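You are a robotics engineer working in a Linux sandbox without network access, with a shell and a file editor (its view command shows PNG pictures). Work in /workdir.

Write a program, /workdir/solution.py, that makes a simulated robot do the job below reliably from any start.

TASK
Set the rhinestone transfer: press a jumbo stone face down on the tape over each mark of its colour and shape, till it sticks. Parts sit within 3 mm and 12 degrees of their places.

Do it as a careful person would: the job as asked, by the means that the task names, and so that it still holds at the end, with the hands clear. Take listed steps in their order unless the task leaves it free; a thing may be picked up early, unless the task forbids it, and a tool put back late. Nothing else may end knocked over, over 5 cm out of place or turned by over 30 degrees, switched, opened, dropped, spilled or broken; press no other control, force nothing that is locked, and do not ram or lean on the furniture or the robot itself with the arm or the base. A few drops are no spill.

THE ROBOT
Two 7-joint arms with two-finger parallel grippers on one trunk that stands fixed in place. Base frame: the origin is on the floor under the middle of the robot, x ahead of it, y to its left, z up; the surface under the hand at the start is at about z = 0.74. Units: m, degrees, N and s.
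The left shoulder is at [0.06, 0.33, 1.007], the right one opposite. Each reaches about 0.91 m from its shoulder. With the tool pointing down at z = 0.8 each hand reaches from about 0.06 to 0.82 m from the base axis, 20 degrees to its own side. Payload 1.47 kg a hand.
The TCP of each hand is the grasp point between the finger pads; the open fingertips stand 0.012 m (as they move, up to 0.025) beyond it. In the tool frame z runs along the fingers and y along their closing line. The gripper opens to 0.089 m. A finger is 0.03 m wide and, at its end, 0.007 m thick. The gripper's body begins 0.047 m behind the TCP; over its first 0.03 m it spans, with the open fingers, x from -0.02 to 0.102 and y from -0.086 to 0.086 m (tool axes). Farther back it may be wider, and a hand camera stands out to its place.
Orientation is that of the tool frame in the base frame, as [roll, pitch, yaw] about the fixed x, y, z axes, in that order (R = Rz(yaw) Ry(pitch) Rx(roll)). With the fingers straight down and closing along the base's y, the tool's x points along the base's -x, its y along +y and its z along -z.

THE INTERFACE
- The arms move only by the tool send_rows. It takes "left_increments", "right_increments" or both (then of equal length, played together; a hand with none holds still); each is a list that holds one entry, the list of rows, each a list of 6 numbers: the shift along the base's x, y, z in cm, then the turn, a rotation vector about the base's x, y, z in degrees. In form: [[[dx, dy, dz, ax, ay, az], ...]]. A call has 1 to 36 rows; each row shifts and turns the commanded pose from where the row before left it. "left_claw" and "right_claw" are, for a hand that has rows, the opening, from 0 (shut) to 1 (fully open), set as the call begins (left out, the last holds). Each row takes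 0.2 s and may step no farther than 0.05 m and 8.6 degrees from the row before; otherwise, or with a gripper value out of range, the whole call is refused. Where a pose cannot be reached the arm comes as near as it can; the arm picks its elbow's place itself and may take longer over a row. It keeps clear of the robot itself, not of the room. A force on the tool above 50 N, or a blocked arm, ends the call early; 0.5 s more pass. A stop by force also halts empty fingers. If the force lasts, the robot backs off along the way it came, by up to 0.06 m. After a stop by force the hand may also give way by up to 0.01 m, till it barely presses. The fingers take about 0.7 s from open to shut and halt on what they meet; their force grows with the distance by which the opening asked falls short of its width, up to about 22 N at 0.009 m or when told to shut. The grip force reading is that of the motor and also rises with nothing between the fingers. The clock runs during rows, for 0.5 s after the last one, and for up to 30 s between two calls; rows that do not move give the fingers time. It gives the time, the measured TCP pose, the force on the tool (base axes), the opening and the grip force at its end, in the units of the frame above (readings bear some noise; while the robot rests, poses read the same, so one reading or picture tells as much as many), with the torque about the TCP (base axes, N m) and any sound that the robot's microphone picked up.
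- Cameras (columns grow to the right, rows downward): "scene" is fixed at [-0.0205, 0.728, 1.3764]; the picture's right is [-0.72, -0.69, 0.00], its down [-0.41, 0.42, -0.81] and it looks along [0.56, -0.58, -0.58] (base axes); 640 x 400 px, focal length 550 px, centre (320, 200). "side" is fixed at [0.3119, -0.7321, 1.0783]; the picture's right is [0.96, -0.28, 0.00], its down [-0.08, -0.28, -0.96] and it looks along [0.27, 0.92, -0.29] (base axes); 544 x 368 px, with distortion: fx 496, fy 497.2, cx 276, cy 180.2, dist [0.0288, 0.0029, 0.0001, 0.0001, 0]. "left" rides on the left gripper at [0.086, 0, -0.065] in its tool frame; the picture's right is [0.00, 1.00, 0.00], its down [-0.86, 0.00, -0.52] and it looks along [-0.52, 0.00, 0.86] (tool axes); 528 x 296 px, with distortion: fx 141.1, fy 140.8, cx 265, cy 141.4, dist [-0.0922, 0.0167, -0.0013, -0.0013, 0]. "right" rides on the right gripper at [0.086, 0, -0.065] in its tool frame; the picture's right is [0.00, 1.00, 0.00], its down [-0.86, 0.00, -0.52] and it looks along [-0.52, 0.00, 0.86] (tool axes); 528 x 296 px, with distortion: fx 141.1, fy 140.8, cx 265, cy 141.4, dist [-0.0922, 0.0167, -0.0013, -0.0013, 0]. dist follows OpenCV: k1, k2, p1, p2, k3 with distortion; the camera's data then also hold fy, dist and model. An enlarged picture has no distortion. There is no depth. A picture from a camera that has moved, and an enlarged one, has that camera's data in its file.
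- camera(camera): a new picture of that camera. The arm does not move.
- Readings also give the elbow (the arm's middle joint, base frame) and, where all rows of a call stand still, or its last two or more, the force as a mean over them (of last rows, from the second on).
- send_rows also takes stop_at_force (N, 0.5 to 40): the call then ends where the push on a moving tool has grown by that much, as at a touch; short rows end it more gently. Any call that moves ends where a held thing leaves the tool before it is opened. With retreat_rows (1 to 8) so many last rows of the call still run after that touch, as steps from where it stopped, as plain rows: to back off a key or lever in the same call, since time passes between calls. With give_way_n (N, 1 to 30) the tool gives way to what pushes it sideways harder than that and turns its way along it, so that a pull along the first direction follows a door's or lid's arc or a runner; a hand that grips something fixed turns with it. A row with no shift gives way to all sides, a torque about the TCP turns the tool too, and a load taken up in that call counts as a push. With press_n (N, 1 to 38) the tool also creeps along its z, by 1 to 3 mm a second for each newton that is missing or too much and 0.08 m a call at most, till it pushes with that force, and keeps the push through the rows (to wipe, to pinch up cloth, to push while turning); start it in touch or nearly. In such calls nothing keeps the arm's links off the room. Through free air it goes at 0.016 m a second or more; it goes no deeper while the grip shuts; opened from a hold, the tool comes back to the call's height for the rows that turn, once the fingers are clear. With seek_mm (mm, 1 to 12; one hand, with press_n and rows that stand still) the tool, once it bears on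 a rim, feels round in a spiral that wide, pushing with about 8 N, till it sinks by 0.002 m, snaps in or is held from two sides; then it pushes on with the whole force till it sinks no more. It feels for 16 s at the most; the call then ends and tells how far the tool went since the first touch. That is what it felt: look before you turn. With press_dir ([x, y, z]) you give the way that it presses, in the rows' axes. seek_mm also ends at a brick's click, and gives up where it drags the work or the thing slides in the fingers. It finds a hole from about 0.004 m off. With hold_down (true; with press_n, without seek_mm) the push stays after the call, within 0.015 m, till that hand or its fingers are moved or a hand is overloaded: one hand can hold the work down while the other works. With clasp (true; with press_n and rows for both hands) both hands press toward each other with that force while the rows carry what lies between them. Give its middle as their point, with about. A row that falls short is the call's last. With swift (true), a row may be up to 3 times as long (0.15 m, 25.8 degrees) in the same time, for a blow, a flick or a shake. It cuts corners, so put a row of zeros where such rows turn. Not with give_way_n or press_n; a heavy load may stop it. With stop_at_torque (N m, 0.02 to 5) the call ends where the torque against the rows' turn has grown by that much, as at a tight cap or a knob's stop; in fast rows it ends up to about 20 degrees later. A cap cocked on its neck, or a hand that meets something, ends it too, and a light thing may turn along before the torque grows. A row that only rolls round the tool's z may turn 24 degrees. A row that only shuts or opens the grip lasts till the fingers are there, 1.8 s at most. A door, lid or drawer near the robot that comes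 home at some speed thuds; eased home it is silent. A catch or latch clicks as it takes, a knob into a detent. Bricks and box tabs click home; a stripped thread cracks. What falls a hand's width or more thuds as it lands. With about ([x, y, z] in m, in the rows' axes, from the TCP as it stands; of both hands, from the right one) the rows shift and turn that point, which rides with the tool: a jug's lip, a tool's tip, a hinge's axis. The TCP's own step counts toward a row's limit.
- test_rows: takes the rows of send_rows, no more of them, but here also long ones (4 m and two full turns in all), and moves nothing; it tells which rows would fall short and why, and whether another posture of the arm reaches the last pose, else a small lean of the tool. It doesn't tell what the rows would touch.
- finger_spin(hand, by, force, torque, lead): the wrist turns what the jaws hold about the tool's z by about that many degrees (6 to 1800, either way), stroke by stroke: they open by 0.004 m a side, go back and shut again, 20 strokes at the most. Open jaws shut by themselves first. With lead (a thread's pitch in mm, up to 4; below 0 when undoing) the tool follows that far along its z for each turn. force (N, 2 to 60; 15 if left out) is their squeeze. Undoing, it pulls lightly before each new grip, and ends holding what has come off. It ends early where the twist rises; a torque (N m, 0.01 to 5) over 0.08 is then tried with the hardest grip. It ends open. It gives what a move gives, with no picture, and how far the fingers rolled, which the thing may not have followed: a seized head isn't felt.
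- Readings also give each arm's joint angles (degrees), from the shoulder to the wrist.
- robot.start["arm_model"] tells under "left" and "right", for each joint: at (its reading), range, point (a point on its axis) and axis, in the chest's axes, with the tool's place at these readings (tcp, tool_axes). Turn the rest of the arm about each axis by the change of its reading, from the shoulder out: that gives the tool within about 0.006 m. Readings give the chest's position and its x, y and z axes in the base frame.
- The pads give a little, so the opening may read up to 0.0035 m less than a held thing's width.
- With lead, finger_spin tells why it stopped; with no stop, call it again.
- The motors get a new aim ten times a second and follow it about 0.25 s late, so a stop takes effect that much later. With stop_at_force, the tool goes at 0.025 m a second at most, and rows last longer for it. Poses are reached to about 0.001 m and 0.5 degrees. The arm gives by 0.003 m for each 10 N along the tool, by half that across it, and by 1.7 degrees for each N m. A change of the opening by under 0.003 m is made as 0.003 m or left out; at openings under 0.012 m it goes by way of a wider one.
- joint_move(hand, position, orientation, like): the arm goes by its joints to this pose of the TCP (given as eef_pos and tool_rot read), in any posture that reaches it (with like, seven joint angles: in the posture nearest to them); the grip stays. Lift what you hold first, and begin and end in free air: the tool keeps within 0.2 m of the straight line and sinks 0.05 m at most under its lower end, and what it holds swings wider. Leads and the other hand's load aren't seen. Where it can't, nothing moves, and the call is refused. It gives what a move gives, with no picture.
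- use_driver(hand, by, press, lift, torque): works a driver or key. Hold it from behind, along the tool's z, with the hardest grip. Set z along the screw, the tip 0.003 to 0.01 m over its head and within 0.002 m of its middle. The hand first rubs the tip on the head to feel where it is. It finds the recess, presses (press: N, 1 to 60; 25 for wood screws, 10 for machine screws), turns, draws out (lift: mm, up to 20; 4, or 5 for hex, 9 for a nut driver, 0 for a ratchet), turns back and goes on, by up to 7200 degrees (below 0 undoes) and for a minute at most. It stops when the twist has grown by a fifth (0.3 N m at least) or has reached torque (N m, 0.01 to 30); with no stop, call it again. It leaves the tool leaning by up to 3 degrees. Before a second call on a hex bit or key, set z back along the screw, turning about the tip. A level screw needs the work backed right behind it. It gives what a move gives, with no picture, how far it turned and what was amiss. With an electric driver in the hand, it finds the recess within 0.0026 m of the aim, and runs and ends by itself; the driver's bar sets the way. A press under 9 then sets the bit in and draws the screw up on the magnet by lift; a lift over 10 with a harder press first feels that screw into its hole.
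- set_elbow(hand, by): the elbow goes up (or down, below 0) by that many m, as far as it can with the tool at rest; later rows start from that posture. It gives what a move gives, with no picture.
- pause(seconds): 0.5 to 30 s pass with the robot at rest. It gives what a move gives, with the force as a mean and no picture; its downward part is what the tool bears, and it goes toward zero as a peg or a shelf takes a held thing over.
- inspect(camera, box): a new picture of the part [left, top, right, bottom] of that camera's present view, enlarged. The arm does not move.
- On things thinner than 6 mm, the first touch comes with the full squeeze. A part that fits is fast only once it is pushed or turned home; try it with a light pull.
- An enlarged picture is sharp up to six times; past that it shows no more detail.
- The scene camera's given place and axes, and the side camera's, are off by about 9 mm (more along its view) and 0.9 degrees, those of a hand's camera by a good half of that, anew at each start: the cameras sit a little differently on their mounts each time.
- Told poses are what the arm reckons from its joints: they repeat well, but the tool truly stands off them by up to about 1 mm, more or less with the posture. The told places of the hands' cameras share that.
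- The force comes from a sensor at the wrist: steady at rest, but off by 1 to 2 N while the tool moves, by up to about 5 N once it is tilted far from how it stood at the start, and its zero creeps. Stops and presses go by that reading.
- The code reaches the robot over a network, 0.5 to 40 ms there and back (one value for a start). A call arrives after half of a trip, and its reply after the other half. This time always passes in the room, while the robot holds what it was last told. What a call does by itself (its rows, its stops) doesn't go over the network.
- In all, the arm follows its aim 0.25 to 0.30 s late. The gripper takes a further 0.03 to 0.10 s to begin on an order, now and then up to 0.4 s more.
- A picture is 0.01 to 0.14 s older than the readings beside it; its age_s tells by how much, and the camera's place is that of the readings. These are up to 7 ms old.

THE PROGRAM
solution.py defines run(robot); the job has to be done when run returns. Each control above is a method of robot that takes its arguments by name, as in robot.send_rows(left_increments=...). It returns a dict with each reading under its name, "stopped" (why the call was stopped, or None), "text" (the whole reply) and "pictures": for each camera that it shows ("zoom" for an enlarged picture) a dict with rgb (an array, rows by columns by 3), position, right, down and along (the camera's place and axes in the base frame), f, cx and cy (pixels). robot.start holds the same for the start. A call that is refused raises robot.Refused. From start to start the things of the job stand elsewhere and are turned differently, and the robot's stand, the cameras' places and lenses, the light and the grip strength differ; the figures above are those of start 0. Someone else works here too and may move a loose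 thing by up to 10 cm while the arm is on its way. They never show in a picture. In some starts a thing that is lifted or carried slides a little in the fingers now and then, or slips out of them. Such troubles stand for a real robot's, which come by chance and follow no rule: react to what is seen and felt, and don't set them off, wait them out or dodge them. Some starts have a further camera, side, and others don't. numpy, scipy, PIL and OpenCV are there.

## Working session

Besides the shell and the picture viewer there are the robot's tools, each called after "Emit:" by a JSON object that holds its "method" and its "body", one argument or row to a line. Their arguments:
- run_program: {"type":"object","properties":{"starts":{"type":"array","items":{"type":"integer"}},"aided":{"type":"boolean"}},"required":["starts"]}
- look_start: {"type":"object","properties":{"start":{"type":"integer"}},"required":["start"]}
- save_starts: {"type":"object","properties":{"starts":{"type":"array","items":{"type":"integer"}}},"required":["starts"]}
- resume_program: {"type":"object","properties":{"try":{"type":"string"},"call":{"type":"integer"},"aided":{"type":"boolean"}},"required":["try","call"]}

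Start 0 reads:
t: 0.0
left_eef_pos: [0.4177, 0.1997, 1.086]
left_tool_rot: [-180.0, 0.0, 180.0]
left_wrist_force: [0.0, 0.0, 0.0]
left_ft_torque: [0.0, 0.0, 0.0]
left_opening: 0.0887
left_gripper_force: 0.0
left_joint angles: [63.9, -24.1, -34.7, 116.1, -13.5, 84.3, -147.0]
left_elbow: [0.0519, 0.4149, 1.292]
right_eef_pos: [0.4319, -0.166, 0.9975]
right_tool_rot: [180.0, 0.0, -180.0]
right_wrist_force: [0.0, 0.0, 0.0]
right_ft_torque: [0.0, 0.0, 0.0]
right_opening: 0.0887
right_gripper_force: 0.0
right_joint angles: [82.9, -22.7, -51.9, 125.0, -18.8, 70.4, -140.2]
right_elbow: [0.0912, -0.4181, 1.2899]
chest position: [0.0001, 0.0001, 1.007]
chest axes: [[1.0, -0.0002, 0.0], [0.0002, 1.0, 0.0], [0.0, 0.0, 1.0]]
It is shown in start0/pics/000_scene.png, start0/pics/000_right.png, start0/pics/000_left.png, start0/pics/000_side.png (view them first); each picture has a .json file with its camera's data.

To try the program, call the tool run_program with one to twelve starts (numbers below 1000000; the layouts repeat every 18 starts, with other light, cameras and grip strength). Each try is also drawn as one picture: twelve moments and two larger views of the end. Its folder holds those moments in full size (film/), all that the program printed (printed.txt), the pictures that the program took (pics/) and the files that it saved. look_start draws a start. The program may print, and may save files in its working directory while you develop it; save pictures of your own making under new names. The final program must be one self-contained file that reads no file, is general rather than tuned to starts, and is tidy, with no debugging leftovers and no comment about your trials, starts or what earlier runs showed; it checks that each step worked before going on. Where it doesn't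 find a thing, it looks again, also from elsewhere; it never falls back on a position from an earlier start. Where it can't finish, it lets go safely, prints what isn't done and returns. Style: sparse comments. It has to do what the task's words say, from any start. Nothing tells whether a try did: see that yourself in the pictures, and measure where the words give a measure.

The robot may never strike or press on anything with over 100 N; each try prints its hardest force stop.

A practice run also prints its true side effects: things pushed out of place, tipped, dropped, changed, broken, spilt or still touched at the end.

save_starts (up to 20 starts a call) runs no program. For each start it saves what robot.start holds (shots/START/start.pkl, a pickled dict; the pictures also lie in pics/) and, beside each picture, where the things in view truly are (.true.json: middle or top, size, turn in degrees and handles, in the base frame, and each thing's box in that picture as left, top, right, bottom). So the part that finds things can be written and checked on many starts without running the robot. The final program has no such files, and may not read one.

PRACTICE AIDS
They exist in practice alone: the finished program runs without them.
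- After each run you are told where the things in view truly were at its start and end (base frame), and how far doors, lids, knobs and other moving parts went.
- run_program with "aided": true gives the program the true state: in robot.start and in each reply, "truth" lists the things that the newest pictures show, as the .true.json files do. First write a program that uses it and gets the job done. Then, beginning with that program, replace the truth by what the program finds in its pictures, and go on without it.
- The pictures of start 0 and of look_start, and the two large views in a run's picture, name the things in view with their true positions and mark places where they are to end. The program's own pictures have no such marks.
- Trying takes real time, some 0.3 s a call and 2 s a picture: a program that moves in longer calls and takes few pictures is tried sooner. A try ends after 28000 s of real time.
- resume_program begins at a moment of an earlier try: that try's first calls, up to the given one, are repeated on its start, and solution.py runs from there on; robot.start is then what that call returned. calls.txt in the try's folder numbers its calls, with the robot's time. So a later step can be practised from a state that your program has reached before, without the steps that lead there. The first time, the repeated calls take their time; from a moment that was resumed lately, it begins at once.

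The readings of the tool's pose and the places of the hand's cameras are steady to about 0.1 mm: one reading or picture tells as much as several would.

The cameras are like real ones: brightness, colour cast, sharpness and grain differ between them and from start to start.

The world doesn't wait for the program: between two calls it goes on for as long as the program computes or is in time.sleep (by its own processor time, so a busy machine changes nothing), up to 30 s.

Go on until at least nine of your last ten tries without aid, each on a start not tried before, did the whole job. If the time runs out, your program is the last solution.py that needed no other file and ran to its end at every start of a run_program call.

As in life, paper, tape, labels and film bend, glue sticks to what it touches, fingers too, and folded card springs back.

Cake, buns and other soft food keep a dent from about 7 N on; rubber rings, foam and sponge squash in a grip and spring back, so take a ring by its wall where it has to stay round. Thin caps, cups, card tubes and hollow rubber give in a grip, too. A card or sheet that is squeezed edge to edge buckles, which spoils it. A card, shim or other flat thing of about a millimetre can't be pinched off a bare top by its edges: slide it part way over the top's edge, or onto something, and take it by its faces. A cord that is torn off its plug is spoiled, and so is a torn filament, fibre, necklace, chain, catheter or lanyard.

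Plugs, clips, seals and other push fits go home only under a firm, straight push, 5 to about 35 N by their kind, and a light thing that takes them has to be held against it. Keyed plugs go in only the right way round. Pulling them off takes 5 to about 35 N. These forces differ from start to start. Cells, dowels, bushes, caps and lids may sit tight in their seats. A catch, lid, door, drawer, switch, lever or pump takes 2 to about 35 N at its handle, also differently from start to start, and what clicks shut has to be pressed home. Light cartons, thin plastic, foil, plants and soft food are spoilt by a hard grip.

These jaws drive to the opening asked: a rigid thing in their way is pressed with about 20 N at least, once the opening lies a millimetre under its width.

```bash
cd /workdir; ls -laR . | head -50; cat start0/pics/*.json
```

```text
.:
total 16
drwxr-xr-x  4 agent agent 4096 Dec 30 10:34 .
drwxr-xr-x 22 root  root  4096 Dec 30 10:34 ..
drwxr-xr-x  2 agent agent 4096 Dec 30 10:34 pics
drwxr-xr-x  3 agent agent 4096 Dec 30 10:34 start0

./pics:
total 8
drwxr-xr-x 2 agent agent 4096 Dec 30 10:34 .
drwxr-xr-x 4 agent agent 4096 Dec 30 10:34 ..

./start0:
total 12
drwxr-xr-x 3 agent agent 4096 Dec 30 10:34 .
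drwxr-xr-x 4 agent agent 4096 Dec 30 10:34 ..
drwxr-xr-x 2 agent agent 4096 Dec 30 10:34 pics

./start0/pics:
total 1164
drwxr-xr-x 2 agent agent   4096 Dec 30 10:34 .
drwxr-xr-x 3 agent agent   4096 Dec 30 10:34 ..
-rw-r--r-- 1 agent agent    274 Jan  1  1970 000_left.json
-rw-r--r-- 1 agent agent 218077 Jan  1  1970 000_left.png
-rw-r--r-- 1 agent agent    277 Jan  1  1970 000_right.json
-rw-r--r-- 1 agent agent 212068 Jan  1  1970 000_right.png
-rw-r--r-- 1 agent agent    199 Jan  1  1970 000_scene.json
-rw-r--r-- 1 agent agent 424798 Jan  1  1970 000_scene.png
-rw-r--r-- 1 agent agent    273 Jan  1  1970 000_side.json
-rw-r--r-- 1 agent agent 303470 Jan  1  1970 000_side.png
{"position": [0.3314, 0.1992, 1.1507], "right": [0.0009, 1.0, 0.0004], "down": [0.8554, -0.0009, 0.518], "along": [0.518, -0.0002, -0.8554], "f": 141.1, "cx": 265.0, "cy": 141.4, "fy": 140.8, "dist": [-0.0922, 0.0167, -0.0013, -0.0013, 0], "model": "radial", "age_s": 0.111}{"position": [0.3452, -0.1653, 1.0619], "right": [0.0012, 1.0, -0.0004], "down": [0.8556, -0.0008, 0.5177], "along": [0.5177, -0.001, -0.8556], "f": 141.1, "cx": 265.0, "cy": 141.4, "fy": 140.8, "dist": [-0.0922, 0.0167, -0.0013, -0.0013, 0], "model": "radial", "age_s": 0.101}{"position": [-0.0205, 0.728, 1.3764], "right": [-0.7193, -0.6947, 0.0], "down": [-0.4059, 0.4203, -0.8115], "along": [0.5638, -0.5837, -0.5843], "f": 549.5, "cx": 320.0, "cy": 200.0, "age_s": 0.117}{"position": [0.3119, -0.7321, 1.0783], "right": [0.9599, -0.2802, 0.0], "down": [-0.082, -0.2808, -0.9563], "along": [0.268, 0.918, -0.2925], "f": 496.0, "cx": 276.0, "cy": 180.2, "fy": 497.2, "dist": [0.0288, 0.0029, 0.0001, 0.0001, 0], "model": "radial", "age_s": 0.108}
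```

View /workdir/start0/pics/000_scene.png

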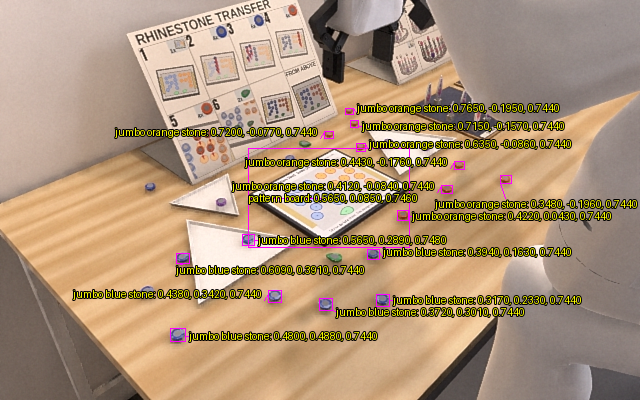

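View /workdir/start0/pics/000_right.png

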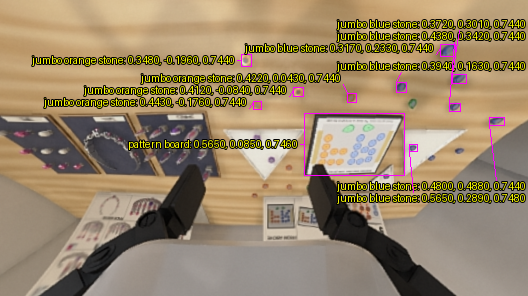

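View /workdir/start0/pics/000_left.png

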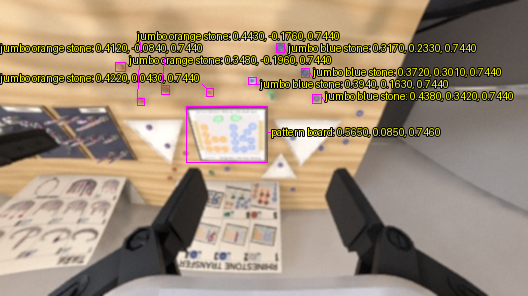

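View /workdir/start0/pics/000_side.png

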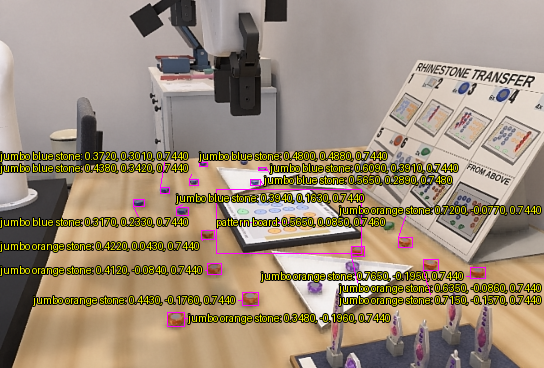

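Emit:
{"method": "save_starts", "body": {
  "starts": [0,1,2,3,4,5,6,7,8,9,10,11,12,13,14,15,16,17]
}}

```text
shots/0: start.pkl, pics/000_scene.true.json, pics/000_right.true.json, pics/000_left.true.json, pics/000_side.true.json
shots/1: start.pkl, pics/000_scene.true.json, pics/000_right.true.json, pics/000_left.true.json, pics/000_side.true.json
shots/2: start.pkl, pics/000_scene.true.json, pics/000_right.true.json, pics/000_left.true.json, pics/000_side.true.json
shots/3: start.pkl, pics/000_scene.true.json, pics/000_right.true.json, pics/000_left.true.json, pics/000_side.true.json
shots/4: start.pkl, pics/000_scene.true.json, pics/000_right.true.json, pics/000_left.true.json, pics/000_side.true.json
shots/5: start.pkl, pics/000_scene.true.json, pics/000_right.true.json, pics/000_left.true.json, pics/000_side.true.json
shots/6: start.pkl, pics/000_scene.true.json, pics/000_right.true.json, pics/000_left.true.json, pics/000_side.true.json
shots/7: start.pkl, pics/000_scene.true.json, pics/000_right.true.json, pics/000_left.true.json, pics/000_side.true.json
shots/8: start.pkl, pics/000_scene.true.json, pics/000_right.true.json, pics/000_left.true.json, pics/000_side.true.json
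shots/9: start.pkl, pics/000_scene.true.json, pics/000_right.true.json, pics/000_left.true.json, pics/000_side.true.json
shots/10: start.pkl, pics/000_scene.true.json, pics/000_right.true.json, pics/000_left.true.json, pics/000_side.true.json
shots/11: start.pkl, pics/000_scene.true.json, pics/000_right.true.json, pics/000_left.true.json, pics/000_side.true.json
shots/12: start.pkl, pics/000_scene.true.json, pics/000_right.true.json, pics/000_left.true.json, pics/000_side.true.json
shots/13: start.pkl, pics/000_scene.true.json, pics/000_right.true.json, pics/000_left.true.json, pics/000_side.true.json
shots/14: start.pkl, pics/000_scene.true.json, pics/000_right.true.json, pics/000_left.true.json, pics/000_side.true.json
shots/15: start.pkl, pics/000_scene.true.json, pics/000_right.true.json, pics/000_left.true.json, pics/000_side.true.json
shots/16: start.pkl, pics/000_scene.true.json, pics/000_right.true.json, pics/000_left.true.json, pics/000_side.true.json
shots/17: start.pkl, pics/000_scene.true.json, pics/000_right.true.json, pics/000_left.true.json, pics/000_side.true.json
```

```bash
cd /workdir; ls shots shots/0 shots/0/pics; cat shots/0/pics/*scene.true.json; nproc; free -g; python3 -c "import cv2, scipy, numpy; print(cv2.__version__, scipy.__version__, numpy.__version__)"; python3 --version; pip list 2>/dev/null
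```

```text
shots:
0
1
10
11
12
13
14
15
16
17
2
3
4
5
6
7
8
9

shots/0:
pics
start.pkl

shots/0/pics:
000_left.json
000_left.png
000_left.true.json
000_right.json
000_right.png
000_right.true.json
000_scene.json
000_scene.png
000_scene.true.json
000_side.json
000_side.png
000_side.true.json
{"time_s": 0.0, "things": [{"name": "pattern board", "centre": [0.565, 0.085, 0.746], "size": [0.24, 0.2, 0.012], "yaw": -90.0, "tilt": 0, "foot_top_z": [0.74, 0.752], "box": [248, 148, 409, 247]}, {"name": "jumbo orange stone", "centre": [0.422, 0.043, 0.744], "size": [0.02, 0.02, 0.009], "yaw": 66.0, "tilt": 0, "foot_top_z": [0.74, 0.749], "box": [397, 210, 408, 220]}, {"name": "jumbo orange stone", "centre": [0.765, -0.195, 0.744], "size": [0.02, 0.02, 0.009], "yaw": 132.0, "tilt": 0, "foot_top_z": [0.74, 0.749], "box": [345, 108, 353, 114]}, {"name": "jumbo orange stone", "centre": [0.635, -0.086, 0.744], "size": [0.02, 0.02, 0.009], "yaw": 88.0, "tilt": 0, "foot_top_z": [0.74, 0.749], "box": [356, 143, 365, 151]}, {"name": "jumbo orange stone", "centre": [0.72, -0.077, 0.744], "size": [0.02, 0.02, 0.009], "yaw": -96.0, "tilt": 0, "foot_top_z": [0.74, 0.749], "box": [324, 131, 333, 138]}, {"name": "jumbo orange stone", "centre": [0.348, -0.196, 0.744], "size": [0.02, 0.02, 0.009], "yaw": 41.0, "tilt": 0, "foot_top_z": [0.74, 0.749], "box": [500, 175, 511, 183]}, {"name": "jumbo orange stone", "centre": [0.412, -0.084, 0.744], "size": [0.02, 0.02, 0.009], "yaw": 87.0, "tilt": 0, "foot_top_z": [0.74, 0.749], "box": [441, 185, 452, 193]}, {"name": "jumbo orange stone", "centre": [0.715, -0.157, 0.744], "size": [0.02, 0.02, 0.009], "yaw": 136.0, "tilt": 0, "foot_top_z": [0.74, 0.749], "box": [350, 120, 358, 127]}, {"name": "jumbo orange stone", "centre": [0.443, -0.176, 0.744], "size":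 [0.02, 0.02, 0.009], "yaw": 71.0, "tilt": 0, "foot_top_z": [0.74, 0.749], "box": [454, 161, 464, 169]}, {"name": "jumbo blue stone", "centre": [0.609, 0.391, 0.744], "size": [0.02, 0.02, 0.009], "yaw": 7.0, "tilt": 0, "foot_top_z": [0.74, 0.749], "box": [176, 253, 189, 263]}, {"name": "jumbo blue stone", "centre": [0.317, 0.233, 0.744], "size": [0.02, 0.02, 0.009], "yaw": 140.0, "tilt": 0, "foot_top_z": [0.74, 0.749], "box": [376, 294, 389, 306]}, {"name": "jumbo blue stone", "centre": [0.394, 0.163, 0.744], "size": [0.02, 0.02, 0.009], "yaw": 104.0, "tilt": 0, "foot_top_z": [0.74, 0.749], "box": [367, 249, 379, 259]}, {"name": "jumbo blue stone", "centre": [0.438, 0.342, 0.744], "size": [0.02, 0.02, 0.009], "yaw": -88.0, "tilt": 0, "foot_top_z": [0.74, 0.749], "box": [268, 290, 281, 302]}, {"name": "jumbo blue stone", "centre": [0.48, 0.488, 0.744], "size": [0.02, 0.02, 0.009], "yaw": -2.0, "tilt": 0, "foot_top_z": [0.74, 0.749], "box": [170, 328, 185, 341]}, {"name": "jumbo blue stone", "centre": [0.372, 0.301, 0.744], "size": [0.02, 0.02, 0.009], "yaw": -106.0, "tilt": 0, "foot_top_z": [0.74, 0.749], "box": [319, 298, 332, 310]}, {"name": "jumbo blue stone", "centre": [0.565, 0.289, 0.748], "size": [0.02, 0.02, 0.009], "yaw": -15.0, "tilt": 0, "foot_top_z": [0.744, 0.753], "box": [242, 234, 254, 245]}]}2
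               total        used        free      shared  buff/cache   available
Mem:               3           0           3           0           0           3
Swap:              0           0           0
4.12.0 1.16.1 2.3.5
Python 3.13.15
```

```bash
cd /workdir; mkdir -p v; cat > up.py <<'E'
import sys,cv2
def up(p,o,s,box=None):
    im=cv2.imread(p)
    if box: im=im[box[1]:box[3],box[0]:box[2]]
    cv2.imwrite(o,cv2.resize(im,None,fx=s,fy=s,interpolation=cv2.INTER_CUBIC))
if __name__=='__main__':
    up(sys.argv[1],sys.argv[2],float(sys.argv[3]),[int(a) for a in sys.argv[4:8]] or None)
E
python3 up.py shots/0/pics/000_scene.png v/a.png 2.5
python3 up.py shots/0/pics/000_side.png v/b.png 2.5
python3 - <<'E'
import pickle
s=pickle.load(open('shots/0/start.pkl','rb'))
for k,v in s.items():
    if k=='pictures':
        for c,p in v.items(): print(c,{a:(b if a!='rgb' else b.shape) for a,b in p.items()})
    else: print(k,repr(v))
E
```

```text
stopped None
text 't: 0.0\nleft_eef_pos: [0.4177, 0.1997, 1.086]\nleft_tool_rot: [-180.0, 0.0, 180.0]\nleft_wrist_force: [0.0, 0.0, 0.0]\nleft_ft_torque: [0.0, 0.0, 0.0]\nleft_opening: 0.0887\nleft_gripper_force: 0.0\nleft_joint angles: [63.9, -24.1, -34.7, 116.1, -13.5, 84.3, -147.0]\nleft_elbow: [0.0519, 0.4149, 1.292]\nright_eef_pos: [0.4319, -0.166, 0.9975]\nright_tool_rot: [180.0, 0.0, -180.0]\nright_wrist_force: [0.0, 0.0, 0.0]\nright_ft_torque: [0.0, 0.0, 0.0]\nright_opening: 0.0887\nright_gripper_force: 0.0\nright_joint angles: [82.9, -22.7, -51.9, 125.0, -18.8, 70.4, -140.2]\nright_elbow: [0.0912, -0.4181, 1.2899]\nchest position: [0.0001, 0.0001, 1.007]\nchest axes: [[1.0, -0.0002, 0.0], [0.0002, 1.0, 0.0], [0.0, 0.0, 1.0]]'
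t 0.0
left_eef_pos [0.4177, 0.1997, 1.086]
left_tool_rot [-180.0, 0.0, 180.0]
left_wrist_force [0.0, 0.0, 0.0]
left_ft_torque [0.0, 0.0, 0.0]
left_opening 0.0887
left_gripper_force 0.0
left_joint angles [63.9, -24.1, -34.7, 116.1, -13.5, 84.3, -147.0]
left_elbow [0.0519, 0.4149, 1.292]
right_eef_pos [0.4319, -0.166, 0.9975]
right_tool_rot [180.0, 0.0, -180.0]
right_wrist_force [0.0, 0.0, 0.0]
right_ft_torque [0.0, 0.0, 0.0]
right_opening 0.0887
right_gripper_force 0.0
right_joint angles [82.9, -22.7, -51.9, 125.0, -18.8, 70.4, -140.2]
right_elbow [0.0912, -0.4181, 1.2899]
chest position [0.0001, 0.0001, 1.007]
chest axes [[1.0, -0.0002, 0.0], [0.0002, 1.0, 0.0], [0.0, 0.0, 1.0]]
scene {'position': array([-0.0205,  0.728 ,  1.3764]), 'right': array([-0.7193, -0.6947,  0.    ]), 'down': array([-0.4059,  0.4203, -0.8115]), 'along': array([ 0.5638, -0.5837, -0.5843]), 'f': 549.5, 'cx': 320.0, 'cy': 200.0, 'age_s': 0.117, 'rgb': (400, 640, 3)}
right {'position': array([ 0.3452, -0.1653,  1.0619]), 'right': array([ 1.2e-03,  1.0e+00, -4.0e-04]), 'down': array([ 8.556e-01, -8.000e-04,  5.177e-01]), 'along': array([ 0.5177, -0.001 , -0.8556]), 'f': 141.1, 'cx': 265.0, 'cy': 141.4, 'fy': 140.8, 'dist': array([-0.0922,  0.0167, -0.0013, -0.0013,  0.    ]), 'model': 'radial', 'age_s': 0.101, 'rgb': (296, 528, 3)}
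left {'position': array([0.3314, 0.1992, 1.1507]), 'right': array([9.e-04, 1.e+00, 4.e-04]), 'down': array([ 0.8554, -0.0009,  0.518 ]), 'along': array([ 5.180e-01, -2.000e-04, -8.554e-01]), 'f': 141.1, 'cx': 265.0, 'cy': 141.4, 'fy': 140.8, 'dist': array([-0.0922,  0.0167, -0.0013, -0.0013,  0.    ]), 'model': 'radial', 'age_s': 0.111, 'rgb': (296, 528, 3)}
side {'position': array([ 0.3119, -0.7321,  1.0783]), 'right': array([ 0.9599, -0.2802,  0.    ]), 'down': array([-0.082 , -0.2808, -0.9563]), 'along': array([ 0.268 ,  0.918 , -0.2925]), 'f': 496.0, 'cx': 276.0, 'cy': 180.2, 'fy': 497.2, 'dist': array([0.0288, 0.0029, 0.0001, 0.0001, 0.    ]), 'model': 'radial', 'age_s': 0.108, 'rgb': (368, 544, 3)}
arm_model {'left': {'at': [63.92, -24.09, -34.73, 116.07, -13.55, 84.27, -147.02], 'range': [[-175.0, 175.0], [-116.0, 118.0], [-175.0, 175.0], [-3.0, 181.0], [-175.0, 175.0], [-95.0, 178.0], [-175.0, 175.0]], 'point': [[0.06, 0.33, 0.0], [0.06, 0.33, 0.0], [0.0074, 0.4374, 0.2675], [0.0516, 0.4152, 0.2851], [0.3537, 0.2408, 0.3259], [0.3537, 0.2408, 0.3259], [0.4175, 0.1995, 0.2289]], 'axis': [[0.0, 0.0, -1.0], [0.8982, 0.4396, 0.0], [0.1795, -0.3667, -0.9129], [0.5096, 0.8284, -0.2325], [-0.8348, 0.5415, 0.0997], [0.5442, 0.8389, 0.0006], [-0.0004, -0.0004, 1.0]], 'slides': [False, False, False, False, False, False, False], 'tcp': [0.4175, 0.1996, 0.0791], 'tool_axes': [[-1.0, -0.0002, -0.0004], [-0.0002, 1.0, 0.0004], [0.0004, 0.0004, -1.0]]}, 'right': {'at': [82.93, -22.69, -51.89, 125.04, -18.81, 70.44, -140.19], 'range': [[-175.0, 175.0], [-116.0, 118.0], [-175.0, 175.0], [-3.0, 181.0], [-175.0, 175.0], [-95.0, 178.0], [-175.0, 175.0]], 'point': [[0.06, -0.33, 0.0], [0.06, -0.33, 0.0], [0.0461, -0.4422, 0.2703], [0.0908, -0.4176, 0.2828], [0.3736, -0.2145, 0.2373],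 [0.3736, -0.2145, 0.2373], [0.432, -0.1658, 0.1403]], 'axis': [[0.0, 0.0, 1.0], [-0.9924, 0.1232, 0.0], [-0.0475, -0.3829, 0.9226], [-0.5231, 0.7964, 0.3035], [0.724, 0.6032, -0.3347], [-0.6401, 0.7683, -0.0002], [0.0002, -0.0001, -1.0]], 'slides': [False, False, False, False, False, False, False], 'tcp': [0.432, -0.1659, -0.0095], 'tool_axes': [[-1.0, 0.0001, -0.0002], [0.0001, 1.0, -0.0001], [0.0002, -0.0001, -1.0]]}}
```

View /workdir/v/a.png

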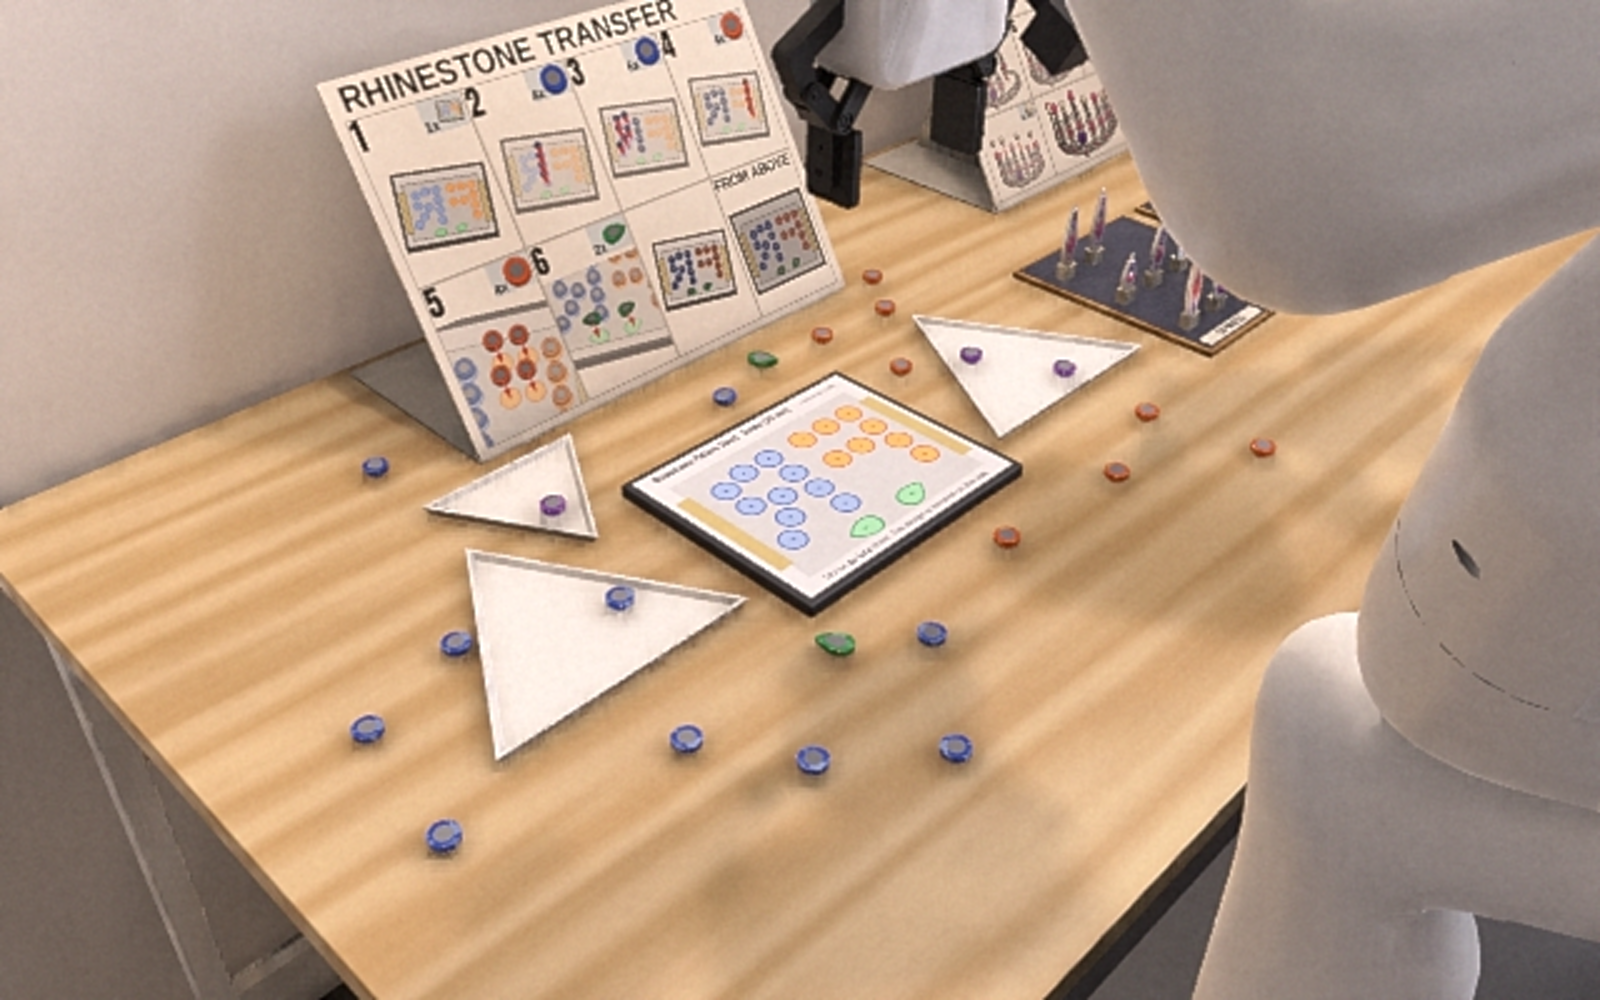

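View /workdir/v/b.png

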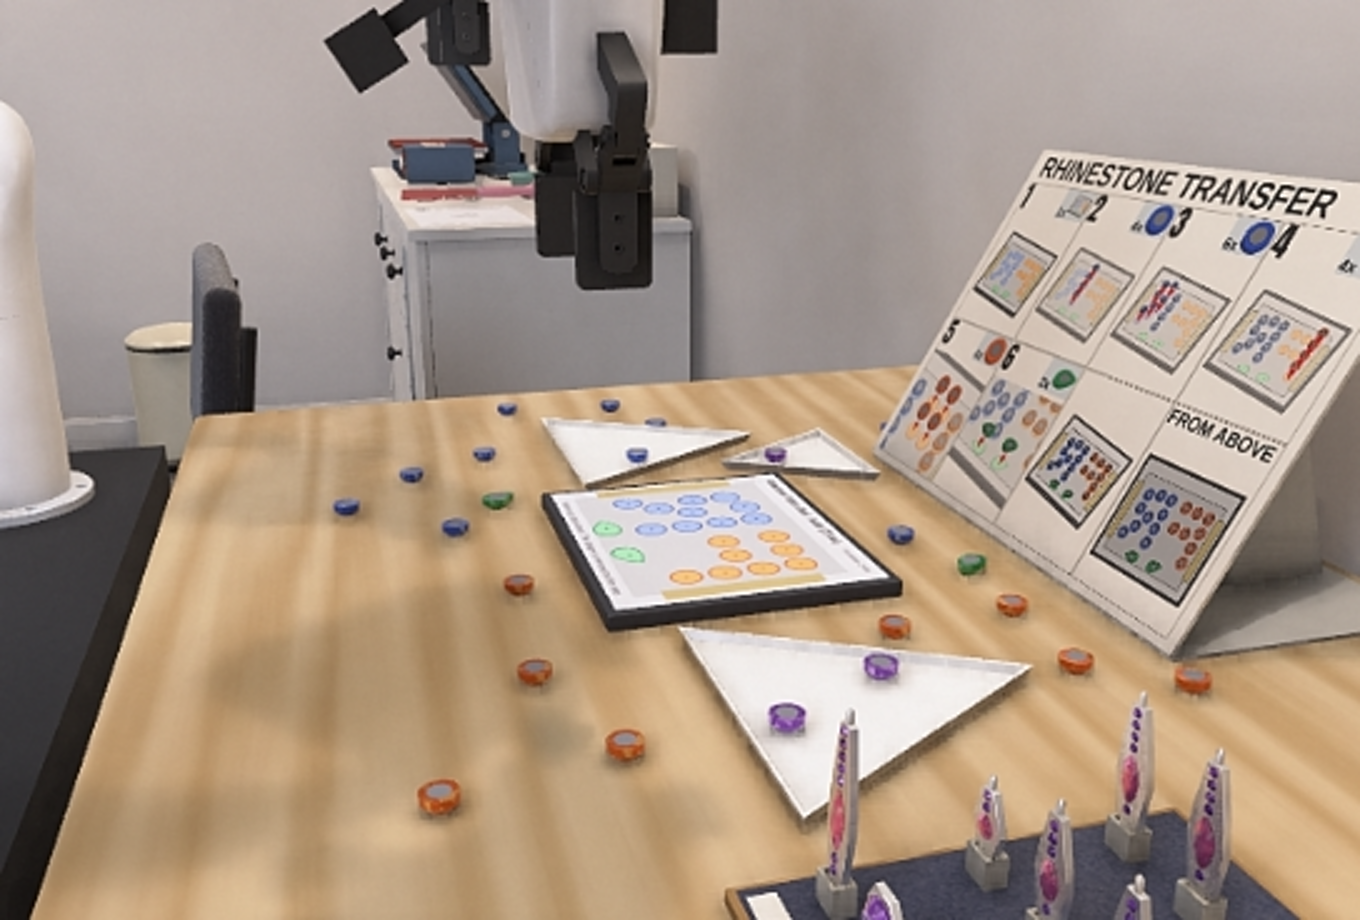

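```bash
cd /workdir; python3 - <<'E'
import cv2,numpy as np
for k in range(3):
    ims=[]
    for s in range(k*6,k*6+6):
        im=cv2.imread(f'shots/{s}/pics/000_scene.png')
        im=cv2.resize(im,None,fx=1.4,fy=1.4,interpolation=cv2.INTER_CUBIC)
        cv2.putText(im,str(s),(5,25),0,0.9,(0,0,255),2)
        ims.append(im)
    cv2.imwrite(f'v/m{k}.png',np.vstack([np.hstack(ims[i:i+2]) for i in (0,2,4)]))
E
python3 - <<'E'
import json,glob,collections
for s in range(18):
    seen={}
    for c in ('scene','side','left','right'):
        try: t=json.load(open(f'/workdir/shots/{s}/pics/000_{c}.true.json'))
        except: continue
        for th in t['things']:
            seen[(th['name'],tuple(th['centre']))]=th
    print(s,dict(collections.Counter(k[0] for k in seen)))
    for k,th in seen.items():
        if 'orange' not in k[0] and 'blue' not in k[0]: print('    ',{a:b for a,b in th.items() if a!='box'})
E
```

```text
0 {'pattern board': 1, 'jumbo orange stone': 8, 'jumbo blue stone': 7}
     {'name': 'pattern board', 'centre': [0.565, 0.085, 0.746], 'size': [0.24, 0.2, 0.012], 'yaw': -90.0, 'tilt': 0, 'foot_top_z': [0.74, 0.752]}
1 {'pattern board': 1, 'jumbo orange stone': 8, 'jumbo blue stone': 7}
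     {'name': 'pattern board', 'centre': [0.565, -0.065, 0.746], 'size': [0.24, 0.2, 0.012], 'yaw': -90.0, 'tilt': 0, 'foot_top_z': [0.74, 0.752]}
2 {'pattern board': 1, 'jumbo orange stone': 8, 'jumbo blue stone': 7}
     {'name': 'pattern board', 'centre': [0.565, -0.065, 0.746], 'size': [0.24, 0.2, 0.012], 'yaw': -90.0, 'tilt': 0, 'foot_top_z': [0.74, 0.752]}
3 {'pattern board': 1, 'jumbo orange stone': 8, 'jumbo blue stone': 7}
     {'name': 'pattern board', 'centre': [0.565, -0.015, 0.746], 'size': [0.24, 0.2, 0.012], 'yaw': -90.0, 'tilt': 0, 'foot_top_z': [0.74, 0.752]}
4 {'pattern board': 1, 'jumbo orange stone': 8, 'jumbo blue stone': 7}
     {'name': 'pattern board', 'centre': [0.565, -0.115, 0.746], 'size': [0.24, 0.2, 0.012], 'yaw': -90.0, 'tilt': 0, 'foot_top_z': [0.74, 0.752]}
5 {'pattern board': 1, 'jumbo orange stone': 8, 'jumbo blue stone': 7}
     {'name': 'pattern board', 'centre': [0.565, -0.065, 0.746], 'size': [0.24, 0.2, 0.012], 'yaw': -90.0, 'tilt': 0, 'foot_top_z': [0.74, 0.752]}
6 {'pattern board': 1, 'jumbo orange stone': 8, 'jumbo blue stone': 7}
     {'name': 'pattern board', 'centre': [0.565, 0.035, 0.746], 'size': [0.24, 0.2, 0.012], 'yaw': -90.0, 'tilt': 0, 'foot_top_z': [0.74, 0.752]}
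7 {'pattern board': 1, 'jumbo orange stone': 8, 'jumbo blue stone': 7}
     {'name': 'pattern board', 'centre': [0.489, -0.032, 0.746], 'size': [0.24, 0.2, 0.012], 'yaw': -2.0, 'tilt': 0, 'foot_top_z': [0.74, 0.752]}
8 {'pattern board': 1, 'jumbo orange stone': 8, 'jumbo blue stone': 7}
     {'name': 'pattern board', 'centre': [0.565, 0.035, 0.746], 'size': [0.24, 0.2, 0.012], 'yaw': -90.0, 'tilt': 0, 'foot_top_z': [0.74, 0.752]}
9 {'pattern board': 1, 'jumbo orange stone': 8, 'jumbo blue stone': 7}
     {'name': 'pattern board', 'centre': [0.587, -0.064, 0.746], 'size': [0.24, 0.2, 0.012], 'yaw': -90.0, 'tilt': 0, 'foot_top_z': [0.74, 0.752]}
10 {'pattern board': 1, 'jumbo orange stone': 8, 'jumbo blue stone': 7}
     {'name': 'pattern board', 'centre': [0.565, -0.015, 0.746], 'size': [0.24, 0.2, 0.012], 'yaw': -90.0, 'tilt': 0, 'foot_top_z': [0.74, 0.752]}
11 {'pattern board': 1, 'jumbo orange stone': 8, 'jumbo blue stone': 7}
     {'name': 'pattern board', 'centre': [0.458, 0.025, 0.746], 'size': [0.24, 0.2, 0.012], 'yaw': -178.0, 'tilt': 0, 'foot_top_z': [0.74, 0.752]}
12 {'pattern board': 1, 'jumbo orange stone': 8, 'jumbo blue stone': 7}
     {'name': 'pattern board', 'centre': [0.565, -0.065, 0.746], 'size': [0.24, 0.2, 0.012], 'yaw': -90.0, 'tilt': 0, 'foot_top_z': [0.74, 0.752]}
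13 {'pattern board': 1, 'jumbo orange stone': 8, 'jumbo blue stone': 7}
     {'name': 'pattern board', 'centre': [0.665, -0.015, 0.746], 'size': [0.24, 0.2, 0.012], 'yaw': -90.0, 'tilt': 0, 'foot_top_z': [0.74, 0.752]}
14 {'pattern board': 1, 'jumbo orange stone': 8, 'jumbo blue stone': 7}
     {'name': 'pattern board', 'centre': [0.565, -0.065, 0.746], 'size': [0.24, 0.2, 0.012], 'yaw': -90.0, 'tilt': 0, 'foot_top_z': [0.74, 0.752]}
15 {'pattern board': 1, 'jumbo orange stone': 8, 'jumbo blue stone': 7}
     {'name': 'pattern board', 'centre': [0.565, -0.015, 0.746], 'size': [0.24, 0.2, 0.012], 'yaw': -90.0, 'tilt': 0, 'foot_top_z': [0.74, 0.752]}
16 {'pattern board': 1, 'jumbo orange stone': 8, 'jumbo blue stone': 7}
     {'name': 'pattern board', 'centre': [0.615, -0.065, 0.746], 'size': [0.24, 0.2, 0.012], 'yaw': -90.0, 'tilt': 0, 'foot_top_z': [0.74, 0.752]}
17 {'pattern board': 1, 'jumbo orange stone': 8, 'jumbo blue stone': 7}
     {'name': 'pattern board', 'centre': [0.565, 0.085, 0.746], 'size': [0.24, 0.2, 0.012], 'yaw': -90.0, 'tilt': 0, 'foot_top_z': [0.74, 0.752]}
```

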